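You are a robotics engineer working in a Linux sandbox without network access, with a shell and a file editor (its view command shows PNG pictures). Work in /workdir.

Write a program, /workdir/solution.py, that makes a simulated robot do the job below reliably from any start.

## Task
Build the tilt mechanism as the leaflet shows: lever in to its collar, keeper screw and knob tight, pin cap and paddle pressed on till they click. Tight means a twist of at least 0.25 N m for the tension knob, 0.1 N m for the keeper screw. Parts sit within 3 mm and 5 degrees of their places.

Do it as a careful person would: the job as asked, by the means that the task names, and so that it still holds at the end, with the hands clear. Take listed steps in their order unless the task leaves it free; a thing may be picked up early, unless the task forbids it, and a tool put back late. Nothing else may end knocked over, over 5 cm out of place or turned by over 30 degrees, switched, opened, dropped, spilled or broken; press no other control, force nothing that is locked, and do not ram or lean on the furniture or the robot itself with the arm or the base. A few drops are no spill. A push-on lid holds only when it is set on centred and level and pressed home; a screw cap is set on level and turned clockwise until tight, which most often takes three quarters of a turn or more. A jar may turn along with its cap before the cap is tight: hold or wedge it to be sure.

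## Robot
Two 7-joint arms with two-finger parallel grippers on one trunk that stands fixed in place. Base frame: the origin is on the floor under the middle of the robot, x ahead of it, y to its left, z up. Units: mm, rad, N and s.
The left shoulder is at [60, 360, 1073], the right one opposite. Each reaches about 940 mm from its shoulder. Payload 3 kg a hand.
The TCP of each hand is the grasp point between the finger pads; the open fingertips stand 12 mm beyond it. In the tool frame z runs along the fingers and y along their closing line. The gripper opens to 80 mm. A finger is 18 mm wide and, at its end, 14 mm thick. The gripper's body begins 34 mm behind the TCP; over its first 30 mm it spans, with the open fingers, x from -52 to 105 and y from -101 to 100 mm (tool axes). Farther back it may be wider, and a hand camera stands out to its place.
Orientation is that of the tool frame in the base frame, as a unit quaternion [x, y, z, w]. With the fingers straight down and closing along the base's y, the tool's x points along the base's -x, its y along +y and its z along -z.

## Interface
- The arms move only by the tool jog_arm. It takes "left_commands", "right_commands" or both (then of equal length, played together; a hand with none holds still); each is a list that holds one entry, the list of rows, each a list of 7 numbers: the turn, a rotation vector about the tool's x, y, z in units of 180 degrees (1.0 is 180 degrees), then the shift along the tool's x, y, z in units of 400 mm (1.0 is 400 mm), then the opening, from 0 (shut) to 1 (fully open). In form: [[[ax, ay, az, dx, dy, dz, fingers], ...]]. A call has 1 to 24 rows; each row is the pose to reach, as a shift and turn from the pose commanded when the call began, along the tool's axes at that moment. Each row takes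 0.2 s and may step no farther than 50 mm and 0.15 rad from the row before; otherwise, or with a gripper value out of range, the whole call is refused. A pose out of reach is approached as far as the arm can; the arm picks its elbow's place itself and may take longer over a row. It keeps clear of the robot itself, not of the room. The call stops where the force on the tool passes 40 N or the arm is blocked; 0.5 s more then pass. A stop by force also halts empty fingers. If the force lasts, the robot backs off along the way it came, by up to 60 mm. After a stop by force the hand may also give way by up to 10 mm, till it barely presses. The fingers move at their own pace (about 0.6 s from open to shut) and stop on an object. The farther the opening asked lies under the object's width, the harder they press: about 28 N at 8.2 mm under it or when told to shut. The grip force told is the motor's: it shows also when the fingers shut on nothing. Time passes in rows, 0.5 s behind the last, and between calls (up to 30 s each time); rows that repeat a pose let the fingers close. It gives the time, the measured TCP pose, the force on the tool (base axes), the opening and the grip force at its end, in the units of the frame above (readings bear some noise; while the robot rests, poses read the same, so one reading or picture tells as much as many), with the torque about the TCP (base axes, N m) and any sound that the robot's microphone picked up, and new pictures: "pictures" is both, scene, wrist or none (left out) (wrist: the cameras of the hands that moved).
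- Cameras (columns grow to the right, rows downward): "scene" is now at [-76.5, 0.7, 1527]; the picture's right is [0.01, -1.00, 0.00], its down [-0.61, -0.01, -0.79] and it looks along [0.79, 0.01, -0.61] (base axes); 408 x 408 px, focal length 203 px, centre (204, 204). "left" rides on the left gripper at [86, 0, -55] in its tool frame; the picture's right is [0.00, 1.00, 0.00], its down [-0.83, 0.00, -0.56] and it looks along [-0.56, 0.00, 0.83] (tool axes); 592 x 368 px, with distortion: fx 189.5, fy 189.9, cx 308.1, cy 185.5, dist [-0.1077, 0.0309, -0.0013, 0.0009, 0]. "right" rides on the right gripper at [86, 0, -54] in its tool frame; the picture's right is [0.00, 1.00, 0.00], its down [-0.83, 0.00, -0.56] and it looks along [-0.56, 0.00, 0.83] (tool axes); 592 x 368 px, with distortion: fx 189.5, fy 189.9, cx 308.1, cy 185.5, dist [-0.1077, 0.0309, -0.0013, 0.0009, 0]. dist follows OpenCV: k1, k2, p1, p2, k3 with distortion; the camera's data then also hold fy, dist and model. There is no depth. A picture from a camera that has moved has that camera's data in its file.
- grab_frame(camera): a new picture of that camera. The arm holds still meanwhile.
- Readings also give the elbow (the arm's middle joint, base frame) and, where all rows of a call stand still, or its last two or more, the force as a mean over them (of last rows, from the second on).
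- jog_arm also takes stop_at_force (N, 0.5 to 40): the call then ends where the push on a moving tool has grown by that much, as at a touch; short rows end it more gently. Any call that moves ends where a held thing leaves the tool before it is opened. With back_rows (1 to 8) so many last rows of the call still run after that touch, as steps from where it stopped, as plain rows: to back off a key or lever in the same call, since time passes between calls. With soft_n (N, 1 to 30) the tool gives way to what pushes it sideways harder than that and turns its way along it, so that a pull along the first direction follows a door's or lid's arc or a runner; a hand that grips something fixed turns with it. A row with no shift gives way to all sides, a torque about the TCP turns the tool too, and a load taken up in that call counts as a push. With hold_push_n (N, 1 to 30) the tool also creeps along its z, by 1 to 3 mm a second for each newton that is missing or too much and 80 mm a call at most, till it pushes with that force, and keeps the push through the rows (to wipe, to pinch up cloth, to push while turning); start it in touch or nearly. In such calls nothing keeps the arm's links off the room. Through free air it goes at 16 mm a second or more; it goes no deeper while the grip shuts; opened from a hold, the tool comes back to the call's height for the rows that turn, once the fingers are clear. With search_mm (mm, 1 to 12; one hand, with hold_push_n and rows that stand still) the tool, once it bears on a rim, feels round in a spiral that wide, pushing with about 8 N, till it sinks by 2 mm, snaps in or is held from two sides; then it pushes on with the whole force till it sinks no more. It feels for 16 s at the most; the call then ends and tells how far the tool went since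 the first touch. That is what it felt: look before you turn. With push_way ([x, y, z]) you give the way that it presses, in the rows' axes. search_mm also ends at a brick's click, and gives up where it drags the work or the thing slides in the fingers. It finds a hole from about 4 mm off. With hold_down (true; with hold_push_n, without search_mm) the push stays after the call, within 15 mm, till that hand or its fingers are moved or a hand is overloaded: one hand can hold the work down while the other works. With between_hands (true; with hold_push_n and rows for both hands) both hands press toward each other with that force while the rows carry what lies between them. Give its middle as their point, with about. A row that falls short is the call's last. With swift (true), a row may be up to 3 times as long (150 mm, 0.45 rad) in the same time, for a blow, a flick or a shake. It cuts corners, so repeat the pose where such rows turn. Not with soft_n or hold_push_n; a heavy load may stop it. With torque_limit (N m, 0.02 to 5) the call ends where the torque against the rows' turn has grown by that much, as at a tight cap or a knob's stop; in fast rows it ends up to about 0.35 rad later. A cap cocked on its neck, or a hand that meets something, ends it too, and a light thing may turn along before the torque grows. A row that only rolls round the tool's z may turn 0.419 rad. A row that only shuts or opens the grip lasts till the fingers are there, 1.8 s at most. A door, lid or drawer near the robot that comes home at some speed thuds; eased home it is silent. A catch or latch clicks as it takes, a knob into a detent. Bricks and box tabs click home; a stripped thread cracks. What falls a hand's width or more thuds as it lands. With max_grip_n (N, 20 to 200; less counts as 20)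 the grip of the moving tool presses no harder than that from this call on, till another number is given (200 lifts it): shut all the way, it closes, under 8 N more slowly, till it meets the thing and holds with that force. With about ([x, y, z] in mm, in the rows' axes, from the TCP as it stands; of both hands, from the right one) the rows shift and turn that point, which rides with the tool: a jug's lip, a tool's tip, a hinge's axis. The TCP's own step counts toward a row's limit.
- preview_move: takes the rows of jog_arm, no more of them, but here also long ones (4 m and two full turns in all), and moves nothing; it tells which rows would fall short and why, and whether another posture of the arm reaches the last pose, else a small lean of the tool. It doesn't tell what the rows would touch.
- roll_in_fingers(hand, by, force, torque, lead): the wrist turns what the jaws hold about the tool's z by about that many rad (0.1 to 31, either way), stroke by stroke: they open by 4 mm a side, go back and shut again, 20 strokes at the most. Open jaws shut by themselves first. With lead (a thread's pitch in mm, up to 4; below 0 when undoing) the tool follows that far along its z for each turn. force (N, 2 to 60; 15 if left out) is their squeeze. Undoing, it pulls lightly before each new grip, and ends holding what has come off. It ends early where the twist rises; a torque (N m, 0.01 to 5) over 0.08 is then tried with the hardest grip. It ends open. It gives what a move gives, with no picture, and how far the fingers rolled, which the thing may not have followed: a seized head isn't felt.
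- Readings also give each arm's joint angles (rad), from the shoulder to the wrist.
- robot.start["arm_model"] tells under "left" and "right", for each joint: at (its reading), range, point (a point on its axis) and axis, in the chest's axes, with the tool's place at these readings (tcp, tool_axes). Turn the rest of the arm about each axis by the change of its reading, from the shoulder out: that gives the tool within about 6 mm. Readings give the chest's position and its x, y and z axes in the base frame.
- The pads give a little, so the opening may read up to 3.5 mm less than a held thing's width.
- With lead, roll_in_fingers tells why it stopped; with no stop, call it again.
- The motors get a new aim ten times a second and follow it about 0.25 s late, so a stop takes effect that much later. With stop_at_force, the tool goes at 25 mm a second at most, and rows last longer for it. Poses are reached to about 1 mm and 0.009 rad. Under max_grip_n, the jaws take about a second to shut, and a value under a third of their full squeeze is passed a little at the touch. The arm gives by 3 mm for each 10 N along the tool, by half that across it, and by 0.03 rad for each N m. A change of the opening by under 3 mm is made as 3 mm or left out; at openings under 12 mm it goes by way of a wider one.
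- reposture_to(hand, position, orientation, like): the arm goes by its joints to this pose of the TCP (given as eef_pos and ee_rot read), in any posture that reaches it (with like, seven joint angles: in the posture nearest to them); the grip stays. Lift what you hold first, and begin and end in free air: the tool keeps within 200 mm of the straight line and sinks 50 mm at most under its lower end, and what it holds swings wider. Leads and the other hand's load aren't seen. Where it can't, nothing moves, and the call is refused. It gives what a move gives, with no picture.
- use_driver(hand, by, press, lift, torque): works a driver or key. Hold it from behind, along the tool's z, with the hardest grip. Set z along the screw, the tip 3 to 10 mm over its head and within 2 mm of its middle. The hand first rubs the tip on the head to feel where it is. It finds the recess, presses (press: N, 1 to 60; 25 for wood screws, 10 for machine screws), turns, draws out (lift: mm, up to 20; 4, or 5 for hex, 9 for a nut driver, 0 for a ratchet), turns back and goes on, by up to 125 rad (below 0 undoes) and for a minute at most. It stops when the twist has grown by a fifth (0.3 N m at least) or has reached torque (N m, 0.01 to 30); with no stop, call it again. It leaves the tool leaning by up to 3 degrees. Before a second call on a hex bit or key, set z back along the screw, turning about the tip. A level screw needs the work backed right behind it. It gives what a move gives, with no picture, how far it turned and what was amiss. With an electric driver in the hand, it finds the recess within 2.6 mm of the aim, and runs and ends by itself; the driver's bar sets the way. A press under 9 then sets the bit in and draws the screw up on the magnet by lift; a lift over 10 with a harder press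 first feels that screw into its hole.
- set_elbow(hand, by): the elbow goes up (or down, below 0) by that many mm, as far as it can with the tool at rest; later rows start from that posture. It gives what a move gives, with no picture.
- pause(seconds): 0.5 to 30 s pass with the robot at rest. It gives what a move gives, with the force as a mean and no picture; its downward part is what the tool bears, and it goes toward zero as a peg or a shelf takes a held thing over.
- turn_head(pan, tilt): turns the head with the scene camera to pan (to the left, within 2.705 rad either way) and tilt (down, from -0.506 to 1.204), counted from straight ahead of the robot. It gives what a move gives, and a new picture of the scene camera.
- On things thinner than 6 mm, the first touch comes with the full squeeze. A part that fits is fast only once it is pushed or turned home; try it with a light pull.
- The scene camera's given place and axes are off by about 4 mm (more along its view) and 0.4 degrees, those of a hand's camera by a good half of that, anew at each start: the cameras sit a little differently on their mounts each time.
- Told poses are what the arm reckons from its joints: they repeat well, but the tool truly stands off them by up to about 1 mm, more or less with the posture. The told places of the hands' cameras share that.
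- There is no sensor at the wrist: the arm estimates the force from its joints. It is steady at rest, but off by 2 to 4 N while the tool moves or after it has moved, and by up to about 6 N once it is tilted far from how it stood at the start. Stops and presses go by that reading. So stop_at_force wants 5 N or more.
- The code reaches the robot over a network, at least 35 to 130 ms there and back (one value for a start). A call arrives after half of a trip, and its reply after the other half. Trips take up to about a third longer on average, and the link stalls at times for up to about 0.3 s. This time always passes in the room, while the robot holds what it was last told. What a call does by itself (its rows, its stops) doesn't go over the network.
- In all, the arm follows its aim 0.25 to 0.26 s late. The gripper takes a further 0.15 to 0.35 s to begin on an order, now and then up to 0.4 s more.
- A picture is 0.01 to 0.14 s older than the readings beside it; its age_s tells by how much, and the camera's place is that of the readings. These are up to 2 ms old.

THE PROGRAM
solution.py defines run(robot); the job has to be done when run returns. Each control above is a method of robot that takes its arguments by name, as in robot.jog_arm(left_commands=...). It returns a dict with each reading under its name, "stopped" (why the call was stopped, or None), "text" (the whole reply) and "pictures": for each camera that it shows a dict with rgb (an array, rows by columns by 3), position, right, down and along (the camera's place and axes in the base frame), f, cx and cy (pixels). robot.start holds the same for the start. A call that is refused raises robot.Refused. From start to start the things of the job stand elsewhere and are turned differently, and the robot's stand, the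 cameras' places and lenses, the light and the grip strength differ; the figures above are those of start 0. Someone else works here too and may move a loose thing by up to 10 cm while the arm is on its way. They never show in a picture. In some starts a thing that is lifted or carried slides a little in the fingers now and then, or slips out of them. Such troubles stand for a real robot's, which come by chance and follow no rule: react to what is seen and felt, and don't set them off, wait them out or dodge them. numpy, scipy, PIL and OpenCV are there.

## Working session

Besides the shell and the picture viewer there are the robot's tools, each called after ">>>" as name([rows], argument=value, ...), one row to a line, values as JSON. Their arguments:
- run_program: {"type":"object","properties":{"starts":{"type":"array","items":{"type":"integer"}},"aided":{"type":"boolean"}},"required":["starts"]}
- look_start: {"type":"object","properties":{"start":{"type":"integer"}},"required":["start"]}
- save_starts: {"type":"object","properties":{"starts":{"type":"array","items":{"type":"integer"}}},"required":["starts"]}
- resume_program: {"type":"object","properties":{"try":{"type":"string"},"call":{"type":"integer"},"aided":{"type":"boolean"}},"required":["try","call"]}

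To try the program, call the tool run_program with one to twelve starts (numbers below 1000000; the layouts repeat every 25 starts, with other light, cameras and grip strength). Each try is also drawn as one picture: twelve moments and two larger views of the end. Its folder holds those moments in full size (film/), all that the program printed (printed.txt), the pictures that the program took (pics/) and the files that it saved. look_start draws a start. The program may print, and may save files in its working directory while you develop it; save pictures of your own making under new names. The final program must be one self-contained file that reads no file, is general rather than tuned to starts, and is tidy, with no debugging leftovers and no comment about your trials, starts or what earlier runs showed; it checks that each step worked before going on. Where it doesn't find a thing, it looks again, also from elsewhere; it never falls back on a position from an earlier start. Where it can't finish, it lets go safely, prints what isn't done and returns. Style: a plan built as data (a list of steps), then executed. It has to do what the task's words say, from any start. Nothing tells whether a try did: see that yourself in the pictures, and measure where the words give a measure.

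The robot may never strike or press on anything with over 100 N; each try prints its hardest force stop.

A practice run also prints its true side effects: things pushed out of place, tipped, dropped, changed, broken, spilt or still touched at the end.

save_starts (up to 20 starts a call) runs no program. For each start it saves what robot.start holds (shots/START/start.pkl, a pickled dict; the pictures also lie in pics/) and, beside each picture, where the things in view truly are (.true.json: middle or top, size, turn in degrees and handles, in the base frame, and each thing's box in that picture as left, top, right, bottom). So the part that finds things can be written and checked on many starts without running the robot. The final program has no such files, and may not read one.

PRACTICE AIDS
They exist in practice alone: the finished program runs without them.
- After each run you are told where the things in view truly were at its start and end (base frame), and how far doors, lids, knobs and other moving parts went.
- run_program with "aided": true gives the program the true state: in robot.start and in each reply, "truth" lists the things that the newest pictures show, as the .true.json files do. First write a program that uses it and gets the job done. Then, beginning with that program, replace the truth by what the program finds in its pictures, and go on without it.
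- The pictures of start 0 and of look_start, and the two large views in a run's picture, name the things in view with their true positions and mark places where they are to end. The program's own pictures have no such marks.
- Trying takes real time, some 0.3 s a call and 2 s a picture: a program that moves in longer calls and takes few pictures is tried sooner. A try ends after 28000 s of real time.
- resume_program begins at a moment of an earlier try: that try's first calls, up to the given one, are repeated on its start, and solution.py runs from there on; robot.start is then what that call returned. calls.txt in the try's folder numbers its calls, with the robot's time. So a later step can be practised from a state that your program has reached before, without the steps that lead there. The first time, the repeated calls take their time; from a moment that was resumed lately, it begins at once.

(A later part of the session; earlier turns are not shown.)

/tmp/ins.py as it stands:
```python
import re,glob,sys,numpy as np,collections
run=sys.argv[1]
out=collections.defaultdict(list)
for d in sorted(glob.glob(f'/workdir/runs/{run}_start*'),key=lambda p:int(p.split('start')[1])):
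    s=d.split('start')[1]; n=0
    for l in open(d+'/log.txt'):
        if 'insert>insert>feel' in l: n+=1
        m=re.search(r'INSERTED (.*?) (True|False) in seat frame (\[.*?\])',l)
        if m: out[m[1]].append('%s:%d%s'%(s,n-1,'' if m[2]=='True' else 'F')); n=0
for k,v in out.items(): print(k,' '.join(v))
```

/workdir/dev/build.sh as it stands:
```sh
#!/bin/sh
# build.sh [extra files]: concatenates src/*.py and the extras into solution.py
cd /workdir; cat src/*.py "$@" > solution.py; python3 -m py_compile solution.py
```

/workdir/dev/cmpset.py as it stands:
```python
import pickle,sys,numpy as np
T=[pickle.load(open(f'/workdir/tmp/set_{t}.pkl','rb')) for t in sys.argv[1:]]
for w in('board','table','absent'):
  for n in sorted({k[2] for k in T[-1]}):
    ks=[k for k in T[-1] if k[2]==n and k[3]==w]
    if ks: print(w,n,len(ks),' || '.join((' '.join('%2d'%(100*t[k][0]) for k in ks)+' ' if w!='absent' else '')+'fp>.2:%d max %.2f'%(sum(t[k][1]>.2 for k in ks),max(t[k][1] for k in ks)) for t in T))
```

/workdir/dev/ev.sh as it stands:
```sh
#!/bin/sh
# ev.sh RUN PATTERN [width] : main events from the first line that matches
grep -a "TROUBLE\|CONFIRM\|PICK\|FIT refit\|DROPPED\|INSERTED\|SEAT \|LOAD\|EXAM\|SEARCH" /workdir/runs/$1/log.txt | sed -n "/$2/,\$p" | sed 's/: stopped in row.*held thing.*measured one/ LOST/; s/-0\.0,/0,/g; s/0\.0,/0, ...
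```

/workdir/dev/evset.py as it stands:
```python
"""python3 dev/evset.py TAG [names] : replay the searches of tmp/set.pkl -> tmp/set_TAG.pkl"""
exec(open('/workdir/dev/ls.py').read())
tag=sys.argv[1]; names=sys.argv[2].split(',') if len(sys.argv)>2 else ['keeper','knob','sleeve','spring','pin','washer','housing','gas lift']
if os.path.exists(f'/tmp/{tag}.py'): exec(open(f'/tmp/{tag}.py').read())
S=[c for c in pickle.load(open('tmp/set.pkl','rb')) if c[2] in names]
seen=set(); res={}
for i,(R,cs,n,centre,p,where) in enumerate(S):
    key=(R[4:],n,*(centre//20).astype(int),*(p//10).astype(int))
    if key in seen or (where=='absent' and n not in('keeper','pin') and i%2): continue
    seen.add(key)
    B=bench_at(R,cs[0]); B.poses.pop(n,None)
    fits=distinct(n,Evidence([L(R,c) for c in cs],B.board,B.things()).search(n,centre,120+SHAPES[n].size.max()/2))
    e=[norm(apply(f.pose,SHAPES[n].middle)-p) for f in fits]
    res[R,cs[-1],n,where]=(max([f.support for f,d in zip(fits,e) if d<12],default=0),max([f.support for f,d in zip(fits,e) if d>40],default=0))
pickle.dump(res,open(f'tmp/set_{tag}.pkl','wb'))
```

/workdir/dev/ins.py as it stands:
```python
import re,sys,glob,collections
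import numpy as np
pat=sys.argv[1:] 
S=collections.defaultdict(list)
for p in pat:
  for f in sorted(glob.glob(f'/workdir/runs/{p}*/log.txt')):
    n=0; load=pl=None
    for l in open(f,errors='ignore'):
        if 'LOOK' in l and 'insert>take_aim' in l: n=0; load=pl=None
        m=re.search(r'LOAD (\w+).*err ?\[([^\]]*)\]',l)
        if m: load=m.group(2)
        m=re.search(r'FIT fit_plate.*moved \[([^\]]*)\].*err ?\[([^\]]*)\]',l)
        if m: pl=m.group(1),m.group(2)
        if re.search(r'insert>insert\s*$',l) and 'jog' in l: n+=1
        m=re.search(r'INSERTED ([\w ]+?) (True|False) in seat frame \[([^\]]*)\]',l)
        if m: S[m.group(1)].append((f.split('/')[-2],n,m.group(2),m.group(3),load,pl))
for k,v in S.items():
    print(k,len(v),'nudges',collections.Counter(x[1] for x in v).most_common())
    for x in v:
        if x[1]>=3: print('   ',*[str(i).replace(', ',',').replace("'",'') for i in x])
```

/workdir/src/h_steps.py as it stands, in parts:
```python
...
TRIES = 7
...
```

```bash
cd /workdir; export OMP_NUM_THREADS=1
cat dev/dryall.sh; grep -n "truth" dev/logx.py | head -12; python3 dev/dry.py 3 | tail -3 & python3 dev/dry.py 10 | tail -3; wait
```

```text
cd /workdir; export OMP_NUM_THREADS=1 OPENBLAS_NUM_THREADS=1
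echo ${@:-$(seq 0 19)} | tr ' ' '\n' | xargs -P2 -n1 python3 dev/dry.py 2>&1 | sed 's/ calls [0-9]*//; s/ short 0//; s/ | paddle:r g[12] c[0-9.]*//; s/pin:l g2 c[0-9.]*//' | sort -n
6:class _D: calls=0; pics=0; clock=0; truth={}; fresh=set(); f=None; bench=None; shots=[]; step=0
13:    t=_D.truth.get(name)
14:    if t is None: return 'notruth'
20:    t,p=_D.truth.get(name),_D.truth.get('plate')
44:    for x in reply.get('truth') or []:
45:        n=_NAMES.get(x['name'],x['name']); _D.truth[n]=x; _D.fresh.add(n)
48:    pickle.dump(dict(pic={**pic,'rgb':cv2.imencode('.png',np.asarray(pic['rgb'],np.uint8))[1]},hand=self.name,truth=dict(_D.truth),fresh=_D.fresh,state=_state(B)),open('shots/%04d.pkl'%_D.calls,'wb'))
53:    return dict(poses=dict(B.poses),mounted=dict(B.mounted),missing=dict(B.missing),watcher=B.watcher and B.watcher.name,homes=dict(B.homes),screw_tight=B.screw_tight,calls=_D.calls,step=_D.step,truth=dict(_D.truth),
94:    r=_stroke(B,h,nudge); t=_D.truth['screw']
125:    for x in robot.start.get('truth') or []: _D.truth[_NAMES.get(x['name'],x['name'])]=x
127:        s=pickle.load(open(_CFG['state'],'rb')); _D.calls=s['calls']; _D.truth=s['truth']
3 sim 1266 calls 569 pics 121 cpu 35 short 0 paddle:r g2 c1.8
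10 sim 1371 calls 634 pics 130 cpu 39 short 0 pin:l g2 c4.5 | screw:r g999 c5.5 | paddle:r g2 c1.5
```

```bash
cd /workdir; sed -n 8,135p dev/logx.py | cut -c1-260
```

```text
    if _D.f is None: _D.f=open('log.txt','a',buffering=1)
    _D.f.write('%4d %6.1f '%(_D.calls,_D.clock)+' '.join(str(x) for x in a)+'\n')
def _r(v,n=1): return np.round(np.asarray(v,float),n).tolist()
def _where(): return '>'.join(f.name for f in traceback.extract_stack()[:-2] if not f.name.startswith(('_','<')) and f.name not in('run','attempt','call','rows','line','main','wrapper'))[-70:]
def _err(name,pose):
    t=_D.truth.get(name)
    if t is None: return 'notruth'
    e=apply(pose,SHAPES[name].middle)-np.array(t['centre'])
    s='err%s'%_r(e)
    if name in('plate','housing','keeper'): s+=' dyaw %.1f'%((heading(pose)-t['yaw']-(-90 if name=='keeper' else 90)+180)%360-180)
    return s+(' tilt %.0f'%t.get('tilt',0))+('' if name in _D.fresh else ' STALE')
def _rel(name):
    t,p=_D.truth.get(name),_D.truth.get('plate')
    if not t or not p: return ''
    P=shift(p['centre'][0],p['centre'][1],749)@turn(Z,p['yaw']+90)
    return 'true-in-plate %s want %s'%(_r(apply(inv(P),t['centre'])),_r(apply(SEATS[name],SHAPES[name].middle)) if name in SEATS else '')
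_call=Hand.call
def _call2(self,control,**a):
    try: reply=_call(self,control,**a)
    finally: _D.calls+=1
    _D.clock=reply.get('clock',0)
    opts={k:(len(v[0]) if k.endswith('commands') else v) for k,v in a.items()}
    extra=[l for l in reply['text'].splitlines() if l.startswith('heard')] if control=='jog_arm' else [l for l in reply['text'].splitlines() if not l.startswith(('left_','right_','chest','head ','clock'))]
    _log(self.name[0],control[:4],str(opts).replace('_commands','').replace("'",'').replace('stop_at_force','saf'),'p',_r(self.pose[:3,3]),'z',_r(self.pose[:3,2],2),'F',_r(self.force),*(['M %.2f'%self.moment[2]] if 'hold_push_n' in a else []),'op %.1f'%self.op
         'q',_r(self.joints,1),'STOP:'+str(reply['stopped']) if reply['stopped'] else '',extra or '',_where())
    return reply
Hand.call=_call2
_track=Hand.track
def _track2(self,poses,stopped):
    _track(self,poses,stopped)
    if apart(poses[0],poses[-1])>.01:
        with open('track.txt','a') as f: f.write(json.dumps([_D.calls,self.name,bool(stopped),self.held,_r((poses[-1]-poses[-2])[:3,3],2),_r((self.pose-poses[-1])[:3,3],2),_r(rotvec(self.pose@inv(poses[-1])),2),_r(self.force),_r(self.doubt,2),round(apart(poses
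Hand.track=_track2
def _look(self):
    reply=self.robot.grab_frame(camera=self.name); _D.calls+=1; _D.pics+=1; _D.clock=reply.get('clock',_D.clock)
    _D.fresh=set()
    for x in reply.get('truth') or []:
        n=_NAMES.get(x['name'],x['name']); _D.truth[n]=x; _D.fresh.add(n)
    pic=reply['pictures'][self.name]; self.pose=camera_pose(pic)@inv(self.lens); shot=Shot(pic,self); shot.no=_D.calls; B=_D.bench
    os.makedirs('shots',exist_ok=True)
    pickle.dump(dict(pic={**pic,'rgb':cv2.imencode('.png',np.asarray(pic['rgb'],np.uint8))[1]},hand=self.name,truth=dict(_D.truth),fresh=_D.fresh,state=_state(B)),open('shots/%04d.pkl'%_D.calls,'wb'))
    _log(self.name[0],'LOOK',_where())
    return shot
Hand.look=_look
def _state(B):
    return dict(poses=dict(B.poses),mounted=dict(B.mounted),missing=dict(B.missing),watcher=B.watcher and B.watcher.name,homes=dict(B.homes),screw_tight=B.screw_tight,calls=_D.calls,step=_D.step,truth=dict(_D.truth),
        hands=[dict(mount=h.mount,wood=h.wood,held=h.held,grip=h.grip and dict(vars(h.grip)),sounds=list(h.sounds),barred=list(h.barred),aim=h.aim,asked=h.asked,doubt=h.doubt.copy(),move=h.move and (dict(vars(h.move.grip)),h.move.source),lens=h.lens,pose=h.pos
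_fit=fit
def fit(shape,pose,shots,slack,*a,**k):
    f=_fit(shape,pose,shots,slack,*a,**k); who=sys._getframe(1).f_code.co_name
    if who not in('examine','<listcomp>','find_board','loosen'):
        n=next(n for n,s in SHAPES.items() if s is shape)
        _log('  FIT',who,n,'shots',[getattr(s,'no',0) for s in shots],'sup %.2f n %d'%(f.support,f.count),'moved',_r(apply(f.pose,shape.middle)-apply(pose,shape.middle)),'turned',_r(rotvec(f.pose@inv(pose))),_err(n,f.pose))
    return f
_exam=Evidence.examine
def _exam2(self,name,pose):
    f=_exam(self,name,pose)
    if sys._getframe(1).f_code.co_name=='confirm': _log('  EXAM',name,'sup %.2f n %d'%(f.support,f.count),_err(name,f.pose))
    return f
Evidence.examine=_exam2
_search=Evidence.search
def _search2(self,name,*a,**k):
    t=time.process_time(); fits=_search(self,name,*a,**k)
    _log('  SEARCH',name,' | '.join('%.2f %s'%(f.support,_err(name,f.pose)) for f in distinct(name,fits)[:3]),'cpu %.1f'%(time.process_time()-t))
    return fits
Evidence.search=_search2
_confirm=confirm
def confirm(B,name,pose):
    ok=_confirm(B,name,pose); _log('  CONFIRM',name,ok,_err(name,B.poses[name]) if ok else '', 'z',_r(B.poses[name][:3,2],2) if ok else ''); return ok
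_pick=pick
def pick(B,m):
    _log('  PICK',m.name,m.hand.name,'grip',PARTS[m.name].grips.index(m.grip) if m.grip in PARTS[m.name].grips else 'S','w %.0f'%m.grip.width,'lean %.0f'%angle((m.source@m.grip.pose)[:3,2],-Z),'cost %.1f'%m.cost,'to',_r(m.target.pose[:3,3])); return _pick(B,m)
_seat=check_seat
def check_seat(B,h,name):
    try: return _seat(B,h,name)
    finally: _log('  SEAT',name,name in B.mounted,_rel(name))
_insert=insert
def insert(B,h,spin):
    name=h.held
    try: return _insert(B,h,spin)
    finally: _log('  INSERTED',name,name in B.mounted,'in seat frame',_r((inv(B.seat(name))@h.pose@inv(h.grip.pose))[:3,3]))
_seated=seated
def seated(B,name,shots):
    p=_seated(B,name,shots); _log('  SEATED',name,p is not None,[s.no for s in shots],_rel(name)); return p
_stroke=stroke
def stroke(B,h,nudge):
    r=_stroke(B,h,nudge); t=_D.truth['screw']
    _log('  STROKE height %.1f'%r[0],r[1],'stray',_r(r[2][:2]),'screw',t['centre'],t['yaw'],'op %.1f'%h.opening); return r
_ftip=find_tip
def find_tip(shot,length):
    t=_ftip(shot,length); _log('  TIP',None if t is None else _r(t),'op %.1f'%shot.opening); return t
_load=check_load
def check_load(B,h,shot):
    before=B.pose(h.held); _load(B,h,shot); _log('  LOAD',h.held,'moved',_r((B.pose(h.held)-before)[:3,3]),_err(h.held,B.pose(h.held)))
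_cal=calibrate
def calibrate(h,*a):
    p=_cal(h,*a); _log('  MOUNT',h.name,_r(h.mount,2),'' if p is None else _err('plate',p)); return p
_tinit=Trouble.__init__
def _tinit2(self,*a): _tinit(self,*a); _log('TROUBLE',*a,_where())
Trouble.__init__=_tinit2
_carry=attempt
def attempt(B,action,*a):
    _D.bench=B; k=next((i for i,p in enumerate(PLAN) if p[1] is action and p[2:]==a),-1)
    _log('==== STEP',k,action.__name__,*(a if k>=0 else ()),'cpu %.0f'%time.process_time())
    if k>=0:
        _D.step=k
        if not os.path.exists('state%02d.pkl'%k): pickle.dump(_state(B),open('state%02d.pkl'%k,'wb'))
    if _D.step>_CFG.get('until',99): raise SystemExit
    return _carry(B,action,*a)
_CFG=json.load(open('/workdir/tmp/cfg.json')) if os.path.exists('/workdir/tmp/cfg.json') else {}
_binit=Bench.__init__
def _binit2(B,robot):
    if 'state' in _CFG:
        first=pickle.load(open(_CFG['start'],'rb'))
        for k in('arm_model','pictures'): robot.start[k]=first[k]
    else: pickle.dump({k:robot.start[k] for k in robot.start},open('start.pkl','wb'))
    _binit(B,robot); _D.bench=B
    for x in robot.start.get('truth') or []: _D.truth[_NAMES.get(x['name'],x['name'])]=x
    if 'state' in _CFG:
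        s=pickle.load(open(_CFG['state'],'rb')); _D.calls=s['calls']; _D.truth=s['truth']
        B.poses,B.mounted,B.missing,B.homes=s["poses"],s["mounted"],s.get("missing",{}),s.get("homes",{}); B.screw_tight=s.get("screw_tight",False); B.watcher=s['watcher'] and getattr(B,s['watcher'])
        for h,d in zip(B.hands,s['hands']):
            for k in('mount','wood','held','sounds','barred','aim','asked','lens','doubt'): setattr(h,k,d[k])
            h.move=d['move'] and Move(0,h,h.held,Grip(**d['move'][0]),d['move'][1],None)
            h.grip=d['grip'] and Grip(**d['grip'])
Bench.__init__=_binit2
_run=run
def run(robot):
```

```bash
cd /workdir; sed -i "s/t=_D.truth\['screw'\]/t=_D.truth.get('screw',{'centre':'','yaw':''})/" dev/logx.py; ls tmp/cfg.json 2>&1; sh dev/build.sh dev/logx.py; grep -c "DROPPED" solution.py; rm -rf tmp/src_060; cp -r src tmp/src_060
```

```text
ls: cannot access 'tmp/cfg.json': No such file or directory
0
```

>>> run_program(starts=[83,84,85,86,87,88,89,90,91,92,93,94], aided=true)

```text
start 83: the program ran to its end; ended at 1715 s after 728 calls; force stops 0; side effects: none; picture: runs/060_start83/film.png
truly, at the start (base frame, mm): mechanism plate middle [822.0, 128.0, 790.0], turned -91.0 degrees; rubber stop middle [822.0, 295.0, 756.0], turned -95.0 degrees; rocker housing middle [695.0, 300.0, 787.0], turned -90.0 degrees; pivot pin middle [626.0, 421.0, 763.0], turned -180.0 degrees; tension spring middle [836.0, 383.0, 769.0], turned 147.0 degrees; spring sleeve middle [633.0, 523.0, 767.0], turned 38.0 degrees; spring washer middle [755.0, 425.0, 758.0], turned -90.0 degrees; height lever middle [621.0, -90.0, 763.0], turned -180.0 degrees; lever keeper middle [688.0, -281.0, 769.0], turned 87.0 degrees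; short gas lift middle [682.0, -140.0, 777.0], turned 0.0 degrees; pin cap middle [775.0, -82.0, 757.0], turned -156.0 degrees; tension knob middle [762.0, 538.0, 770.0], turned 33.0 degrees; height paddle middle [763.0, -149.0, 757.0], turned 96.0 degrees; cross screwdriver middle [835.0, -150.0, 764.0], turned -90.0 degrees; mechanism parts board middle [760.0, 100.0, 757.0], turned -90.0 degrees
truly, at the end (base frame, mm): mechanism plate middle [706.0, 156.0, 790.0], turned -100.0 degrees; rocker housing middle [721.0, 153.0, 808.0], turned -100.0 degrees; tension spring middle [770.0, 144.0, 794.0], turned 114.0 degrees; spring sleeve middle [771.0, 143.0, 792.0], turned 163.0 degrees; spring washer middle [770.0, 144.0, 816.0], turned -132.0 degrees; height lever middle [650.0, 96.0, 799.0], turned 167.0 degrees; lever keeper middle [641.0, 121.0, 808.0], turned -101.0 degrees; short gas lift middle [686.0, 159.0, 921.0], turned -1.0 degrees; pin cap middle [705.0, 114.0, 791.0], turned -10.0 degrees; tension knob middle [770.0, 144.0, 840.0], turned 14.0 degrees; keeper screw middle [625.0, 124.0, 804.0], turned 158.0 degrees; height paddle middle [629.0, -29.0, 797.0], turned 15.0 degrees
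14   trouble: the right hand did not get through: stopped in row 4 (right hand): the held thing left the tool; the commanded pose is now the measured one
18 The tilt mechanism is built.

start 84: the program ran to its end; ended at 1746 s after 748 calls; force stops 0; side effects: none; picture: runs/060_start84/film.png
truly, at the start (base frame, mm): mechanism plate middle [790.0, 90.0, 790.0], turned -90.0 degrees; rubber stop middle [687.0, 220.0, 756.0], turned -64.0 degrees; rocker housing middle [858.0, 242.0, 787.0], turned -96.0 degrees; pivot pin middle [626.0, 371.0, 763.0], turned -180.0 degrees; tension spring middle [810.0, 378.0, 769.0], turned 109.0 degrees; spring sleeve middle [576.0, 263.0, 765.0], turned -79.0 degrees; spring washer middle [755.0, 375.0, 758.0], turned -90.0 degrees; height lever middle [621.0, -140.0, 763.0], turned -180.0 degrees; lever keeper middle [687.0, -321.0, 769.0], turned 103.0 degrees; short gas lift middle [682.0, -190.0, 777.0], turned 0.0 degrees; pin cap middle [787.0, -136.0, 757.0], turned -179.0 degrees; tension knob middle [787.0, 462.0, 770.0], turned -113.0 degrees; keeper screw middle [616.0, -390.0, 753.0], turned -169.0 degrees; height paddle middle [763.0, -199.0, 757.0], turned 96.0 degrees; cross screwdriver middle [835.0, -200.0, 764.0], turned -90.0 degrees
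truly, at the end (base frame, mm): mechanism plate middle [705.0, 103.0, 790.0], turned -100.0 degrees; rocker housing middle [720.0, 100.0, 808.0], turned -100.0 degrees; pivot pin middle [712.0, 103.0, 791.0], turned 170.0 degrees; tension spring middle [770.0, 91.0, 794.0], turned 55.0 degrees; spring sleeve middle [769.0, 92.0, 792.0], turned -175.0 degrees; spring washer middle [770.0, 92.0, 816.0], turned -151.0 degrees; height lever middle [648.0, 44.0, 799.0], turned 166.0 degrees; lever keeper middle [640.0, 69.0, 808.0], turned -101.0 degrees; short gas lift middle [686.0, 106.0, 921.0], turned -18.0 degrees; pin cap middle [704.0, 60.0, 791.0], turned -10.0 degrees; tension knob middle [769.0, 92.0, 840.0], turned -168.0 degrees; keeper screw middle [623.0, 72.0, 804.0], turned 127.0 degrees; height paddle middle [626.0, -81.0, 797.0], turned 0.0 degrees
13   trouble: the screw does not go in
18 The tilt mechanism is built.

start 85: the program ran to its end; ended at 1686 s after 721 calls; force stops 1, the hardest at 40 N; side effects: none; picture: runs/060_start85/film.png
truly, at the start (base frame, mm): mechanism plate middle [838.0, 19.0, 790.0], turned -170.0 degrees; rubber stop middle [656.0, 120.0, 756.0], turned -17.0 degrees; rocker housing middle [695.0, 200.0, 787.0], turned -90.0 degrees; pivot pin middle [626.0, 321.0, 763.0], turned -180.0 degrees; tension spring middle [820.0, 357.0, 769.0], turned 137.0 degrees; spring sleeve middle [672.0, 445.0, 767.0], turned 139.0 degrees; spring washer middle [755.0, 325.0, 758.0], turned -90.0 degrees; height lever middle [621.0, -190.0, 763.0], turned -180.0 degrees; lever keeper middle [765.0, -408.0, 769.0], turned -44.0 degrees; short gas lift middle [682.0, -240.0, 777.0], turned 0.0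 degrees; pin cap middle [781.0, -342.0, 757.0], turned -54.0 degrees; tension knob middle [753.0, 405.0, 770.0], turned -90.0 degrees; keeper screw middle [572.0, -258.0, 744.0], turned 90.0 degrees; height paddle middle [763.0, -249.0, 757.0], turned 97.0 degrees; cross screwdriver middle [835.0, -250.0, 764.0], turned -90.0 degrees
truly, at the end (base frame, mm): mechanism plate middle [703.0, 54.0, 790.0], turned -100.0 degrees; rocker housing middle [718.0, 52.0, 808.0], turned -100.0 degrees; pivot pin middle [709.0, 55.0, 791.0], turned 170.0 degrees; tension spring middle [767.0, 43.0, 794.0], turned 97.0 degrees; spring sleeve middle [768.0, 43.0, 792.0], turned -51.0 degrees; spring washer middle [767.0, 44.0, 816.0], turned -56.0 degrees; height lever middle [647.0, -6.0, 799.0], turned 167.0 degrees; lever keeper middle [638.0, 19.0, 808.0], turned -100.0 degrees; short gas lift middle [684.0, 58.0, 921.0], turned -39.0 degrees; pin cap middle [702.0, 11.0, 791.0], turned -10.0 degrees; tension knob middle [767.0, 43.0, 840.0], turned 171.0 degrees; keeper screw middle [622.0, 23.0, 804.0], turned 164.0 degrees; height paddle middle [626.0, -131.0, 797.0], turned 10.0 degrees
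18 The tilt mechanism is built.

start 86: the program ran to its end; ended at 1561 s after 669 calls; force stops 0; side effects: none; picture: runs/060_start86/film.png
truly, at the start (base frame, mm): mechanism plate middle [855.0, 19.0, 790.0], turned 176.0 degrees; rubber stop middle [703.0, 32.0, 756.0], turned 122.0 degrees; rocker housing middle [656.0, 186.0, 787.0], turned -102.0 degrees; pivot pin middle [626.0, 321.0, 763.0], turned -180.0 degrees; tension spring middle [818.0, 260.0, 769.0], turned 159.0 degrees; spring sleeve middle [714.0, 437.0, 767.0], turned 169.0 degrees; spring washer middle [755.0, 325.0, 758.0], turned -90.0 degrees; height lever middle [621.0, -190.0, 763.0], turned -180.0 degrees; lever keeper middle [770.0, -401.0, 769.0], turned 139.0 degrees; short gas lift middle [682.0, -240.0, 777.0], turned 1.0 degrees; pin cap middle [793.0, -318.0, 757.0], turned 147.0 degrees; tension knob middle [851.0, 419.0, 770.0], turned -132.0 degrees; keeper screw middle [704.0, -443.0, 753.0], turned 60.0 degrees; height paddle middle [763.0, -249.0, 757.0], turned 98.0 degrees; cross screwdriver middle [835.0, -250.0, 764.0], turned -90.0 degrees; mechanism parts board middle [760.0, 0.0, 757.0], turned -90.0 degrees
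truly, at the end (base frame, mm): mechanism plate middle [703.0, 53.0, 790.0], turned -100.0 degrees; rocker housing middle [718.0, 49.0, 808.0], turned -100.0 degrees; pivot pin middle [709.0, 53.0, 791.0], turned -10.0 degrees; tension spring middle [767.0, 41.0, 794.0], turned 139.0 degrees; spring sleeve middle [768.0, 40.0, 792.0], turned -33.0 degrees; spring washer middle [767.0, 41.0, 816.0], turned -115.0 degrees; height lever middle [646.0, -7.0, 799.0], turned 166.0 degrees; lever keeper middle [638.0, 18.0, 808.0], turned -102.0 degrees; short gas lift middle [684.0, 56.0, 921.0], turned -25.0 degrees; pin cap middle [702.0, 9.0, 791.0], turned -10.0 degrees; tension knob middle [767.0, 41.0, 840.0], turned 92.0 degrees; keeper screw middle [621.0, 21.0, 804.0], turned -177.0 degrees; height paddle middle [624.0, -132.0, 797.0], turned 164.0 degrees
18 The tilt mechanism is built.

start 87: the program ran to its end; ended at 1486 s after 642 calls; force stops 0; side effects: none; picture: runs/060_start87/film.png
truly, at the start (base frame, mm): mechanism plate middle [790.0, 90.0, 790.0], turned -90.0 degrees; rubber stop middle [642.0, 159.0, 756.0], turned -94.0 degrees; rocker housing middle [695.0, 250.0, 787.0], turned -90.0 degrees; pivot pin middle [626.0, 371.0, 763.0], turned -180.0 degrees; tension spring middle [863.0, 263.0, 769.0], turned -93.0 degrees; spring sleeve middle [569.0, 282.0, 764.0], turned 70.0 degrees; spring washer middle [755.0, 375.0, 758.0], turned -90.0 degrees; height lever middle [621.0, -140.0, 763.0], turned -180.0 degrees; lever keeper middle [686.0, -331.0, 769.0], turned -91.0 degrees; short gas lift middle [682.0, -190.0, 777.0], turned 0.0 degrees; pin cap middle [824.0, -334.0, 757.0], turned 60.0 degrees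; tension knob middle [722.0, 468.0, 770.0], turned 31.0 degrees; keeper screw middle [581.0, -353.0, 744.0], turned -121.0 degrees; height paddle middle [763.0, -199.0, 757.0], turned 94.0 degrees; mechanism parts board middle [760.0, 50.0, 757.0], turned -90.0 degrees; cross screwdriver middle [835.0, -200.0, 764.0], turned -90.0 degrees
truly, at the end (base frame, mm): mechanism plate middle [706.0, 104.0, 790.0], turned -100.0 degrees; rocker housing middle [721.0, 102.0, 808.0], turned -100.0 degrees; pivot pin middle [713.0, 104.0, 791.0], turned 170.0 degrees; tension spring middle [771.0, 94.0, 794.0], turned -127.0 degrees; spring sleeve middle [771.0, 93.0, 792.0], turned -29.0 degrees; spring washer middle [770.0, 93.0, 816.0], turned -86.0 degrees; height lever middle [650.0, 45.0, 799.0], turned 166.0 degrees; lever keeper middle [641.0, 70.0, 808.0], turned -102.0 degrees; short gas lift middle [687.0, 108.0, 921.0], turned -19.0 degrees; pin cap middle [705.0, 61.0, 791.0], turned -10.0 degrees; tension knob middle [771.0, 93.0, 840.0], turned -33.0 degrees; keeper screw middle [625.0, 73.0, 804.0], turned 160.0 degrees; height paddle middle [628.0, -81.0, 797.0], turned 8.0 degrees
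18 The tilt mechanism is built.

start 88: the program ran to its end; ended at 1643 s after 724 calls; force stops 0; side effects: none; picture: runs/060_start88/film.png
truly, at the start (base frame, mm): mechanism plate middle [791.0, 23.0, 790.0], turned 5.0 degrees; rubber stop middle [814.0, 234.0, 756.0], turned 87.0 degrees; rocker housing middle [695.0, 200.0, 787.0], turned -90.0 degrees; pivot pin middle [625.0, 321.0, 763.0], turned -180.0 degrees; tension spring middle [868.0, 296.0, 769.0], turned -79.0 degrees; spring sleeve middle [663.0, 459.0, 765.0], turned 72.0 degrees; spring washer middle [755.0, 325.0, 758.0], turned -90.0 degrees; height lever middle [622.0, -190.0, 763.0], turned -180.0 degrees; lever keeper middle [811.0, -399.0, 769.0], turned 127.0 degrees; short gas lift middle [683.0, -240.0, 777.0], turned 0.0 degrees; pin cap middle [781.0, -349.0, 757.0], turned 105.0 degrees; tension knob middle [813.0, 407.0, 770.0], turned 107.0 degrees; keeper screw middle [691.0, -414.0, 753.0], turned -118.0 degrees; height paddle middle [764.0, -249.0, 757.0], turned 95.0 degrees; cross screwdriver middle [836.0, -249.0, 764.0], turned -90.0 degrees; mechanism parts board middle [761.0, 0.0, 757.0], turned -90.0 degrees
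truly, at the end (base frame, mm): mechanism plate middle [706.0, 54.0, 790.0], turned -100.0 degrees; rocker housing middle [721.0, 52.0, 808.0], turned -99.0 degrees; pivot pin middle [712.0, 55.0, 791.0], turned 170.0 degrees; tension spring middle [771.0, 44.0, 794.0], turned -118.0 degrees; spring sleeve middle [771.0, 44.0, 792.0], turned -146.0 degrees; spring washer middle [770.0, 43.0, 816.0], turned -131.0 degrees; height lever middle [650.0, -6.0, 799.0], turned 167.0 degrees; lever keeper middle [641.0, 19.0, 808.0], turned -102.0 degrees; short gas lift middle [686.0, 57.0, 921.0], turned -25.0 degrees; pin cap middle [705.0, 11.0, 791.0], turned -10.0 degrees; tension knob middle [770.0, 43.0, 840.0], turned -25.0 degrees; keeper screw middle [625.0, 22.0, 804.0], turned 147.0 degrees; height paddle middle [629.0, -131.0, 797.0], turned 144.0 degrees
14   trouble: the screwdriver does not sit straight in the left hand
18 The tilt mechanism is built.

start 89: the program ran to its end; ended at 1544 s after 669 calls; force stops 0; side effects: none; picture: runs/060_start89/film.png
truly, at the start (base frame, mm): mechanism plate middle [790.0, 40.0, 790.0], turned -90.0 degrees; rubber stop middle [760.0, 224.0, 756.0], turned -109.0 degrees; rocker housing middle [638.0, 183.0, 787.0], turned 90.0 degrees; pivot pin middle [626.0, 321.0, 763.0], turned -180.0 degrees; tension spring middle [862.0, 287.0, 769.0], turned 7.0 degrees; spring sleeve middle [634.0, 462.0, 765.0], turned 56.0 degrees; spring washer middle [755.0, 325.0, 758.0], turned -90.0 degrees; height lever middle [621.0, -190.0, 763.0], turned -180.0 degrees; lever keeper middle [727.0, -377.0, 769.0], turned -127.0 degrees; short gas lift middle [682.0, -240.0, 777.0], turned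 0.0 degrees; pin cap middle [784.0, -340.0, 757.0], turned 12.0 degrees; tension knob middle [711.0, 412.0, 770.0], turned 2.0 degrees; keeper screw middle [683.0, -435.0, 753.0], turned -55.0 degrees; height paddle middle [763.0, -249.0, 757.0], turned 93.0 degrees; mechanism parts board middle [760.0, 0.0, 757.0], turned -90.0 degrees
truly, at the end (base frame, mm): mechanism plate middle [706.0, 53.0, 790.0], turned -100.0 degrees; rocker housing middle [720.0, 51.0, 808.0], turned -100.0 degrees; pivot pin middle [712.0, 53.0, 791.0], turned -10.0 degrees; tension spring middle [770.0, 43.0, 794.0], turned -34.0 degrees; spring sleeve middle [771.0, 42.0, 792.0], turned -125.0 degrees; spring washer middle [769.0, 42.0, 816.0], turned -96.0 degrees; height lever middle [649.0, -6.0, 799.0], turned 166.0 degrees; lever keeper middle [640.0, 19.0, 808.0], turned -103.0 degrees; short gas lift middle [686.0, 57.0, 921.0], turned -30.0 degrees; pin cap middle [704.0, 10.0, 791.0], turned 170.0 degrees; tension knob middle [770.0, 42.0, 840.0], turned -54.0 degrees; keeper screw middle [624.0, 22.0, 804.0], turned 137.0 degrees; height paddle middle [626.0, -131.0, 797.0], turned -6.0 degrees
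18 The tilt mechanism is built.

start 90: the program ran to its end; ended at 1448 s after 626 calls; force stops 0; side effects: none; picture: runs/060_start90/film.png
truly, at the start (base frame, mm): mechanism plate middle [793.0, 48.0, 790.0], turned -91.0 degrees; rubber stop middle [813.0, 368.0, 756.0], turned 93.0 degrees; rocker housing middle [838.0, 200.0, 787.0], turned -80.0 degrees; pivot pin middle [633.0, 331.0, 763.0], turned 179.0 degrees; tension spring middle [869.0, 378.0, 769.0], turned -151.0 degrees; spring sleeve middle [659.0, 457.0, 767.0], turned -101.0 degrees; spring washer middle [762.0, 333.0, 758.0], turned -91.0 degrees; height lever middle [620.0, -180.0, 763.0], turned 179.0 degrees; lever keeper middle [756.0, -138.0, 769.0], turned 88.0 degrees; short gas lift middle [680.0, -231.0, 777.0], turned -1.0 degrees; pin cap middle [689.0, -382.0, 757.0], turned -110.0 degrees; tension knob middle [741.0, 410.0, 770.0], turned 55.0 degrees; keeper screw middle [563.0, -258.0, 744.0], turned 164.0 degrees; height paddle middle [761.0, -241.0, 757.0], turned 95.0 degrees; cross screwdriver middle [833.0, -243.0, 764.0], turned -91.0 degrees; mechanism parts board middle [762.0, 8.0, 757.0], turned -91.0 degrees
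truly, at the end (base frame, mm): mechanism plate middle [708.0, 56.0, 790.0], turned -101.0 degrees; rocker housing middle [723.0, 54.0, 808.0], turned -101.0 degrees; pivot pin middle [714.0, 56.0, 791.0], turned 169.0 degrees; spring sleeve middle [773.0, 43.0, 792.0], turned 67.0 degrees; spring washer middle [771.0, 43.0, 816.0], turned -57.0 degrees; height lever middle [649.0, -2.0, 799.0], turned 165.0 degrees; lever keeper middle [641.0, 23.0, 808.0], turned -102.0 degrees; short gas lift middle [688.0, 60.0, 921.0], turned -26.0 degrees; pin cap middle [705.0, 13.0, 791.0], turned -11.0 degrees; tension knob middle [772.0, 43.0, 840.0], turned 158.0 degrees; keeper screw middle [625.0, 26.0, 804.0], turned 73.0 degrees; height paddle middle [624.0, -127.0, 797.0], turned -3.0 degrees
18 The tilt mechanism is built.

start 91: the program ran to its end; ended at 1468 s after 636 calls; force stops 0; side effects: none; picture: runs/060_start91/film.png
truly, at the start (base frame, mm): mechanism plate middle [792.0, 48.0, 790.0], turned -91.0 degrees; rubber stop middle [796.0, 278.0, 756.0], turned -77.0 degrees; rocker housing middle [700.0, 210.0, 787.0], turned -91.0 degrees; pivot pin middle [633.0, 333.0, 763.0], turned 179.0 degrees; tension spring middle [863.0, 299.0, 769.0], turned 111.0 degrees; spring sleeve middle [724.0, 438.0, 767.0], turned 91.0 degrees; spring washer middle [763.0, 334.0, 758.0], turned -91.0 degrees; height lever middle [618.0, -178.0, 763.0], turned 179.0 degrees; lever keeper middle [766.0, -125.0, 769.0], turned 106.0 degrees; short gas lift middle [679.0, -229.0, 777.0], turned -1.0 degrees; pin cap middle [708.0, -91.0, 757.0], turned -70.0 degrees; tension knob middle [852.0, 410.0, 770.0], turned 117.0 degrees;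 keeper screw middle [572.0, -185.0, 744.0], turned 171.0 degrees; height paddle middle [759.0, -240.0, 757.0], turned 93.0 degrees; mechanism parts board middle [761.0, 9.0, 757.0], turned -91.0 degrees; cross screwdriver middle [831.0, -242.0, 764.0], turned -91.0 degrees
truly, at the end (base frame, mm): mechanism plate middle [708.0, 64.0, 790.0], turned -101.0 degrees; rocker housing middle [723.0, 62.0, 808.0], turned -101.0 degrees; pivot pin middle [714.0, 64.0, 791.0], turned 169.0 degrees; tension spring middle [772.0, 52.0, 794.0], turned 40.0 degrees; spring sleeve middle [773.0, 52.0, 792.0], turned -101.0 degrees; spring washer middle [772.0, 52.0, 816.0], turned -116.0 degrees; height lever middle [650.0, 6.0, 799.0], turned -7.0 degrees; lever keeper middle [642.0, 31.0, 808.0], turned -103.0 degrees; short gas lift middle [688.0, 68.0, 921.0], turned -27.0 degrees; pin cap middle [705.0, 21.0, 791.0], turned -11.0 degrees; tension knob middle [771.0, 51.0, 840.0], turned -3.0 degrees; keeper screw middle [625.0, 35.0, 804.0], turned -161.0 degrees; height paddle middle [625.0, -119.0, 797.0], turned 4.0 degrees
18 The tilt mechanism is built.

start 92: the program ran to its end; ended at 587 s after 281 calls; force stops 0; side effects: none; picture: runs/060_start92/film.png
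truly, at the start (base frame, mm): mechanism plate middle [711.0, 31.0, 790.0], turned 81.0 degrees; rubber stop middle [680.0, 279.0, 756.0], turned -88.0 degrees; rocker housing middle [700.0, 190.0, 787.0], turned -91.0 degrees; pivot pin middle [633.0, 312.0, 763.0], turned 179.0 degrees; tension spring middle [820.0, 248.0, 769.0], turned 27.0 degrees; spring sleeve middle [601.0, 448.0, 764.0], turned -129.0 degrees; spring washer middle [762.0, 314.0, 758.0], turned -91.0 degrees; height lever middle [619.0, -198.0, 763.0], turned 179.0 degrees; lever keeper middle [658.0, -377.0, 769.0], turned -98.0 degrees; short gas lift middle [680.0, -249.0, 777.0], turned 0.0 degrees; pin cap middle [859.0, -126.0, 757.0], turned 99.0 degrees; tension knob middle [732.0, 397.0, 770.0], turned -53.0 degrees; keeper screw middle [575.0, -184.0, 748.0], turned 165.0 degrees; height paddle middle [761.0, -260.0, 757.0], turned 87.0 degrees; mechanism parts board middle [762.0, -11.0, 757.0], turned -91.0 degrees; cross screwdriver middle [833.0, -262.0, 764.0], turned -91.0 degrees
truly, at the end (base frame, mm): mechanism plate middle [708.0, 46.0, 790.0], turned -101.0 degrees; rocker housing middle [722.0, 43.0, 808.0], turned -102.0 degrees; tension spring middle [772.0, 33.0, 794.0], turned 1.0 degrees; spring sleeve middle [601.0, 448.0, 764.0], turned -129.0 degrees; spring washer middle [762.0, 314.0, 758.0], turned -91.0 degrees; height lever middle [619.0, -198.0, 763.0], turned 179.0 degrees; lever keeper middle [658.0, -377.0, 769.0], turned -98.0 degrees; short gas lift middle [679.0, -249.0, 777.0], turned -1.0 degrees; pin cap middle [706.0, 4.0, 791.0], turned -11.0 degrees; tension knob middle [732.0, 397.0, 770.0], turned -53.0 degrees; keeper screw middle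 [575.0, -184.0, 748.0], turned 165.0 degrees; height paddle middle [761.0, -260.0, 757.0], turned 87.0 degrees
8   trouble: there is no way to take the sleeve
8   trouble: there is no way to take the sleeve
8   trouble: there is no way to take the sleeve
8   trouble: there is no way to take the sleeve
8   trouble: the sleeve is no longer where it was
8   trouble: the sleeve is no longer where it was
8   trouble: there is no way to take the sleeve
18 Not done: set the sleeve over the spring; lay the washer on the spring; screw the tension knob on tight; push the lever in to its collar; set the keeper over the lever; set the keeper screw in its hole; tighten the keeper screw; put the screwdriver back; press the paddle on; stand the gas lift in the socket; take the hands away

start 93: the program ran to its end; ended at 1555 s after 678 calls; force stops 0; side effects: none; picture: runs/060_start93/film.png
truly, at the start (base frame, mm): mechanism plate middle [790.0, 40.0, 790.0], turned -90.0 degrees; rubber stop middle [798.0, 346.0, 756.0], turned -2.0 degrees; rocker housing middle [714.0, 198.0, 787.0], turned 91.0 degrees; pivot pin middle [626.0, 321.0, 763.0], turned -180.0 degrees; tension spring middle [699.0, 295.0, 769.0], turned 49.0 degrees; spring sleeve middle [570.0, 280.0, 764.0], turned -9.0 degrees; spring washer middle [755.0, 325.0, 758.0], turned -90.0 degrees; height lever middle [621.0, -190.0, 763.0], turned -180.0 degrees; lever keeper middle [811.0, -400.0, 769.0], turned 136.0 degrees; short gas lift middle [682.0, -240.0, 777.0], turned 0.0 degrees; pin cap middle [740.0, -113.0, 757.0], turned -9.0 degrees; tension knob middle [697.0, 467.0, 765.0], turned -50.0 degrees; keeper screw middle [679.0, -419.0, 753.0], turned 118.0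 degrees; height paddle middle [763.0, -249.0, 757.0], turned 94.0 degrees; cross screwdriver middle [835.0, -250.0, 764.0], turned -90.0 degrees; mechanism parts board middle [760.0, 0.0, 757.0], turned -90.0 degrees
truly, at the end (base frame, mm): mechanism plate middle [705.0, 54.0, 790.0], turned -100.0 degrees; rocker housing middle [719.0, 51.0, 808.0], turned -100.0 degrees; pivot pin middle [711.0, 55.0, 791.0], turned 170.0 degrees; tension spring middle [769.0, 42.0, 794.0], turned -4.0 degrees; spring sleeve middle [770.0, 42.0, 792.0], turned 124.0 degrees; spring washer middle [769.0, 42.0, 816.0], turned -115.0 degrees; height lever middle [648.0, -6.0, 799.0], turned 166.0 degrees; lever keeper middle [640.0, 19.0, 808.0], turned -102.0 degrees; short gas lift middle [685.0, 57.0, 921.0], turned -25.0 degrees; pin cap middle [703.0, 11.0, 791.0], turned 170.0 degrees; tension knob middle [769.0, 42.0, 840.0], turned -132.0 degrees; keeper screw middle [623.0, 22.0, 804.0], turned 133.0 degrees; height paddle middle [627.0, -131.0, 797.0], turned 10.0 degrees
8   trouble: the left hand did not get through: stopped in row 8 (left hand): the held thing left the tool; the commanded pose is now the measured one
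18 The tilt mechanism is built.

start 94: the program ran to its end; ended at 1395 s after 585 calls; force stops 0; side effects: none; picture: runs/060_start94/film.png
truly, at the start (base frame, mm): mechanism plate middle [790.0, 140.0, 790.0], turned -90.0 degrees; rubber stop middle [664.0, 470.0, 756.0], turned -90.0 degrees; rocker housing middle [695.0, 300.0, 787.0], turned -90.0 degrees; pivot pin middle [626.0, 421.0, 763.0], turned -180.0 degrees; tension spring middle [841.0, 361.0, 769.0], turned -8.0 degrees; spring sleeve middle [701.0, 560.0, 765.0], turned 137.0 degrees; spring washer middle [755.0, 425.0, 758.0], turned -90.0 degrees; height lever middle [621.0, -90.0, 763.0], turned -180.0 degrees; lever keeper middle [779.0, -214.0, 769.0], turned 77.0 degrees; short gas lift middle [682.0, -140.0, 777.0], turned 0.0 degrees; pin cap middle [795.0, -282.0, 757.0], turned 83.0 degrees; tension knob middle [784.0, 514.0, 770.0], turned -113.0 degrees; height paddle middle [763.0, -149.0, 757.0], turned 94.0 degrees
truly, at the end (base frame, mm): mechanism plate middle [706.0, 154.0, 790.0], turned -100.0 degrees; rocker housing middle [721.0, 152.0, 808.0], turned -100.0 degrees; tension spring middle [770.0, 142.0, 794.0], turned -33.0 degrees; spring sleeve middle [769.0, 142.0, 792.0], turned -55.0 degrees; spring washer middle [770.0, 143.0, 816.0], turned -119.0 degrees; height lever middle [649.0, 94.0, 799.0], turned -6.0 degrees; lever keeper middle [641.0, 119.0, 808.0], turned -101.0 degrees; short gas lift middle [686.0, 158.0, 921.0], turned -3.0 degrees; pin cap middle [705.0, 112.0, 791.0], turned 170.0 degrees; tension knob middle [770.0, 143.0, 840.0], turned -164.0 degrees; keeper screw middle [624.0, 123.0, 804.0], turned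 115.0 degrees; height paddle middle [628.0, -31.0, 797.0], turned 8.0 degrees
18 The tilt mechanism is built.
```

```bash
cd /workdir; export OMP_NUM_THREADS=1
sh dev/ev.sh 060_start92 "SEAT spring" 190 | head -40; python3 dev/ins.py 060
```

```text
 221 437.6 SEAT spring True true-in-plate [65.3,-0.5,45.0] want [65.4,0,44.6]
 226 445.0 EXAM sleeve sup 0.41 n 141 err[359.4,-203.7,9.3] tilt 15
 226 445.0 CONFIRM sleeve True err[359.4,-203.7,9.3] tilt 15 z [0.61,0.05,0.79]
 226 445.0 TROUBLE there is no way to take the sleeve mount>bring>fetch
 232 462.9 EXAM sleeve sup 0.43 n 165 err[369.2,-203.0,5.9] tilt 15
 232 462.9 CONFIRM sleeve True err[369.2,-203.0,5.9] tilt 15 z [0.76,0.06,0.64]
 232 462.9 TROUBLE there is no way to take the sleeve mount>bring>fetch
 238 479.1 EXAM sleeve sup 0.52 n 138 err[367.9,-205.4,4.6] tilt 15
 238 479.1 CONFIRM sleeve True err[367.9,-205.4,4.6] tilt 15 z [0.7,0.06,0.71]
 238 479.1 TROUBLE there is no way to take the sleeve mount>bring>fetch
 244 495.6 EXAM sleeve sup 0.37 n 155 err[368.3,-206.2,3.2] tilt 15
 244 495.6 SEARCH sleeve 0.29 err[362.1,-185.2,-4.6] tilt 15 | 0.17 err[347.0,-196.7,3.1] tilt 15 | 0.12 err[342.7,-216.8,3.7] tilt 15
 246 498.6 EXAM sleeve sup 0.49 n 226 err[368.7,-206.7,2.9] tilt 15
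 246 498.6 EXAM sleeve sup 0.37 n 245 err[369.7,-183.5,3.3] tilt 15
 246 498.6 CONFIRM sleeve True err[368.7,-206.7,2.9] tilt 15 z [0.65,0.05,0.76]
 246 498.6 TROUBLE there is no way to take the sleeve mount>bring>fetch
 252 515.0 EXAM sleeve sup 0.35 n 160 err[367.9,-210,3.4] tilt 15
 252 515.0 SEARCH sleeve 0.18 err[345.2,-195.9,4.0] tilt 15 | 0.17 err[353.8,-177.8,6.3] tilt 15 | 0.05 err[330,-158.8,4.8] tilt 15
 254 520.4 EXAM sleeve sup 0.44 n 227 err[368.0,-210.2,3.5] tilt 15
 254 520.4 EXAM sleeve sup 0.56 n 210 err[353.8,-194.8,14.5] tilt 15
 254 520.4 EXAM sleeve sup 0.43 n 235 err[363.8,-178.3,8.8] tilt 15
 254 520.4 CONFIRM sleeve True err[353.8,-194.8,14.5] tilt 15 z [0.64,0.05,0.76]
 254 520.4 PICK sleeve left grip 88 w 46 lean 50 cost 17.1 to [826.1,227.7,749.0]
 258 531.2 FIT refit sleeve shots [258] sup 0.09 n 117 moved [0.5,0.5,0.0] turned [0,0,0.0] err[354.3,-194.4,14.5] tilt 15
 258 531.2 TROUBLE the sleeve is no longer where it was mount>bring>fetch>pick>pick
 267 547.1 EXAM sleeve sup 0.44 n 152 err[354.2,-193.0,14.8] tilt 15
 267 547.1 CONFIRM sleeve True err[354.2,-193.0,14.8] tilt 15 z [0.66,0.05,0.75]
 267 547.1 PICK sleeve left grip 42 w 46 lean 49 cost 18.5 to [826.1,227.7,749.0]
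 271 558.3 FIT refit sleeve shots [271] sup 0.11 n 117 moved [0.5,0.3,0.0] turned [0,0,0.1] err[354.7,-192.7,14.8] tilt 15
 271 558.3 TROUBLE the sleeve is no longer where it was mount>bring>fetch>pick>pick
 280 573.8 EXAM sleeve sup 0.44 n 178 err[365.0,-192.7,9.2] tilt 15
 280 573.8 CONFIRM sleeve True err[365.0,-192.7,9.2] tilt 15 z [0.77,0.07,0.64]
 280 573.8 TROUBLE there is no way to take the sleeve mount>bring>fetch
stop 12 nudges [(0, 12)]
housing 12 nudges [(0, 9), (1, 2), (3, 1)]
    060_start84 3 True 0.8,-0.6,0.7 0.9,1.8,0.3 (0.8,1.1,0.1,0.8,0.9,0.1)
pin 12 nudges [(0, 12)]
cap 12 nudges [(0, 12)]
spring 12 nudges [(0, 9), (9, 1), (1, 1), (2, 1)]
    060_start86 9 True 1.4,-1.7,-0.0 2.4,-0.4,-0.3 (-0.2,0.5,0.2,0.5,0.8,0.3)
sleeve 11 nudges [(0, 10), (1, 1)]
washer 11 nudges [(0, 11)]
knob 11 nudges [(0, 11)]
lever 11 nudges [(0, 11)]
keeper 11 nudges [(0, 7), (3, 2), (2, 1), (7, 1)]
    060_start85 3 True -0.3,-1.5,1.0 0.2,1.6,-0.0 (0.6,-0.3,-0.6,-0.4,0.7,-0.5)
    060_start90 3 True -0.3,-1.6,1.1 -0.7,0.8,0.7 (0.4,-0.6,-0.0,0.5,-0.5,0.0)
    060_start91 7 True -0.1,-1.7,1.1 -0.5,-0.3,-0.0 (-0.3,-1.5,-0.1,-0.1,-0.4,-0.1)
screw 12 nudges [(0, 5), (3, 2), (12, 1), (8, 1), (4, 1), (1, 1), (2, 1)]
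    060_start83 3 True 0.4,-0.6,6.0 -0.7,2.1,-1.2 (-1.0,-0.2,-1.7,-0.7,1.5,-1.7)
    060_start84 12 False 0.8,1.6,17.0 2.2,-4.1,-1.1 (0.5,-0.9,-2.2,1.0,-0.8,-2.2)
    060_start84 8 True 2.0,-1.2,6.9 1.7,-3.4,0.3 (0.3,-1.6,-1.0,0.9,-2.1,-0.9)
    060_start87 4 True 1.1,1.1,8.2 -1.2,-0.1,-1.6 (-1.6,-0.7,-1.7,-1.3,0.6,-1.6)
    060_start90 3 True 0.5,-0.7,6.9 -0.4,-0.9,0.1 (-0.3,-0.4,-0.3,0.1,-0.1,-0.3)
paddle 11 nudges [(0, 7), (1, 3), (5, 1)]
    060_start84 5 True -1.3,-0.8,0.2 0.5,-1.2,-0.7 (-0.3,-0.2,-0.7,-0.5,-0.3,-0.7)
gas lift 11 nudges [(0, 10), (2, 1)]
```

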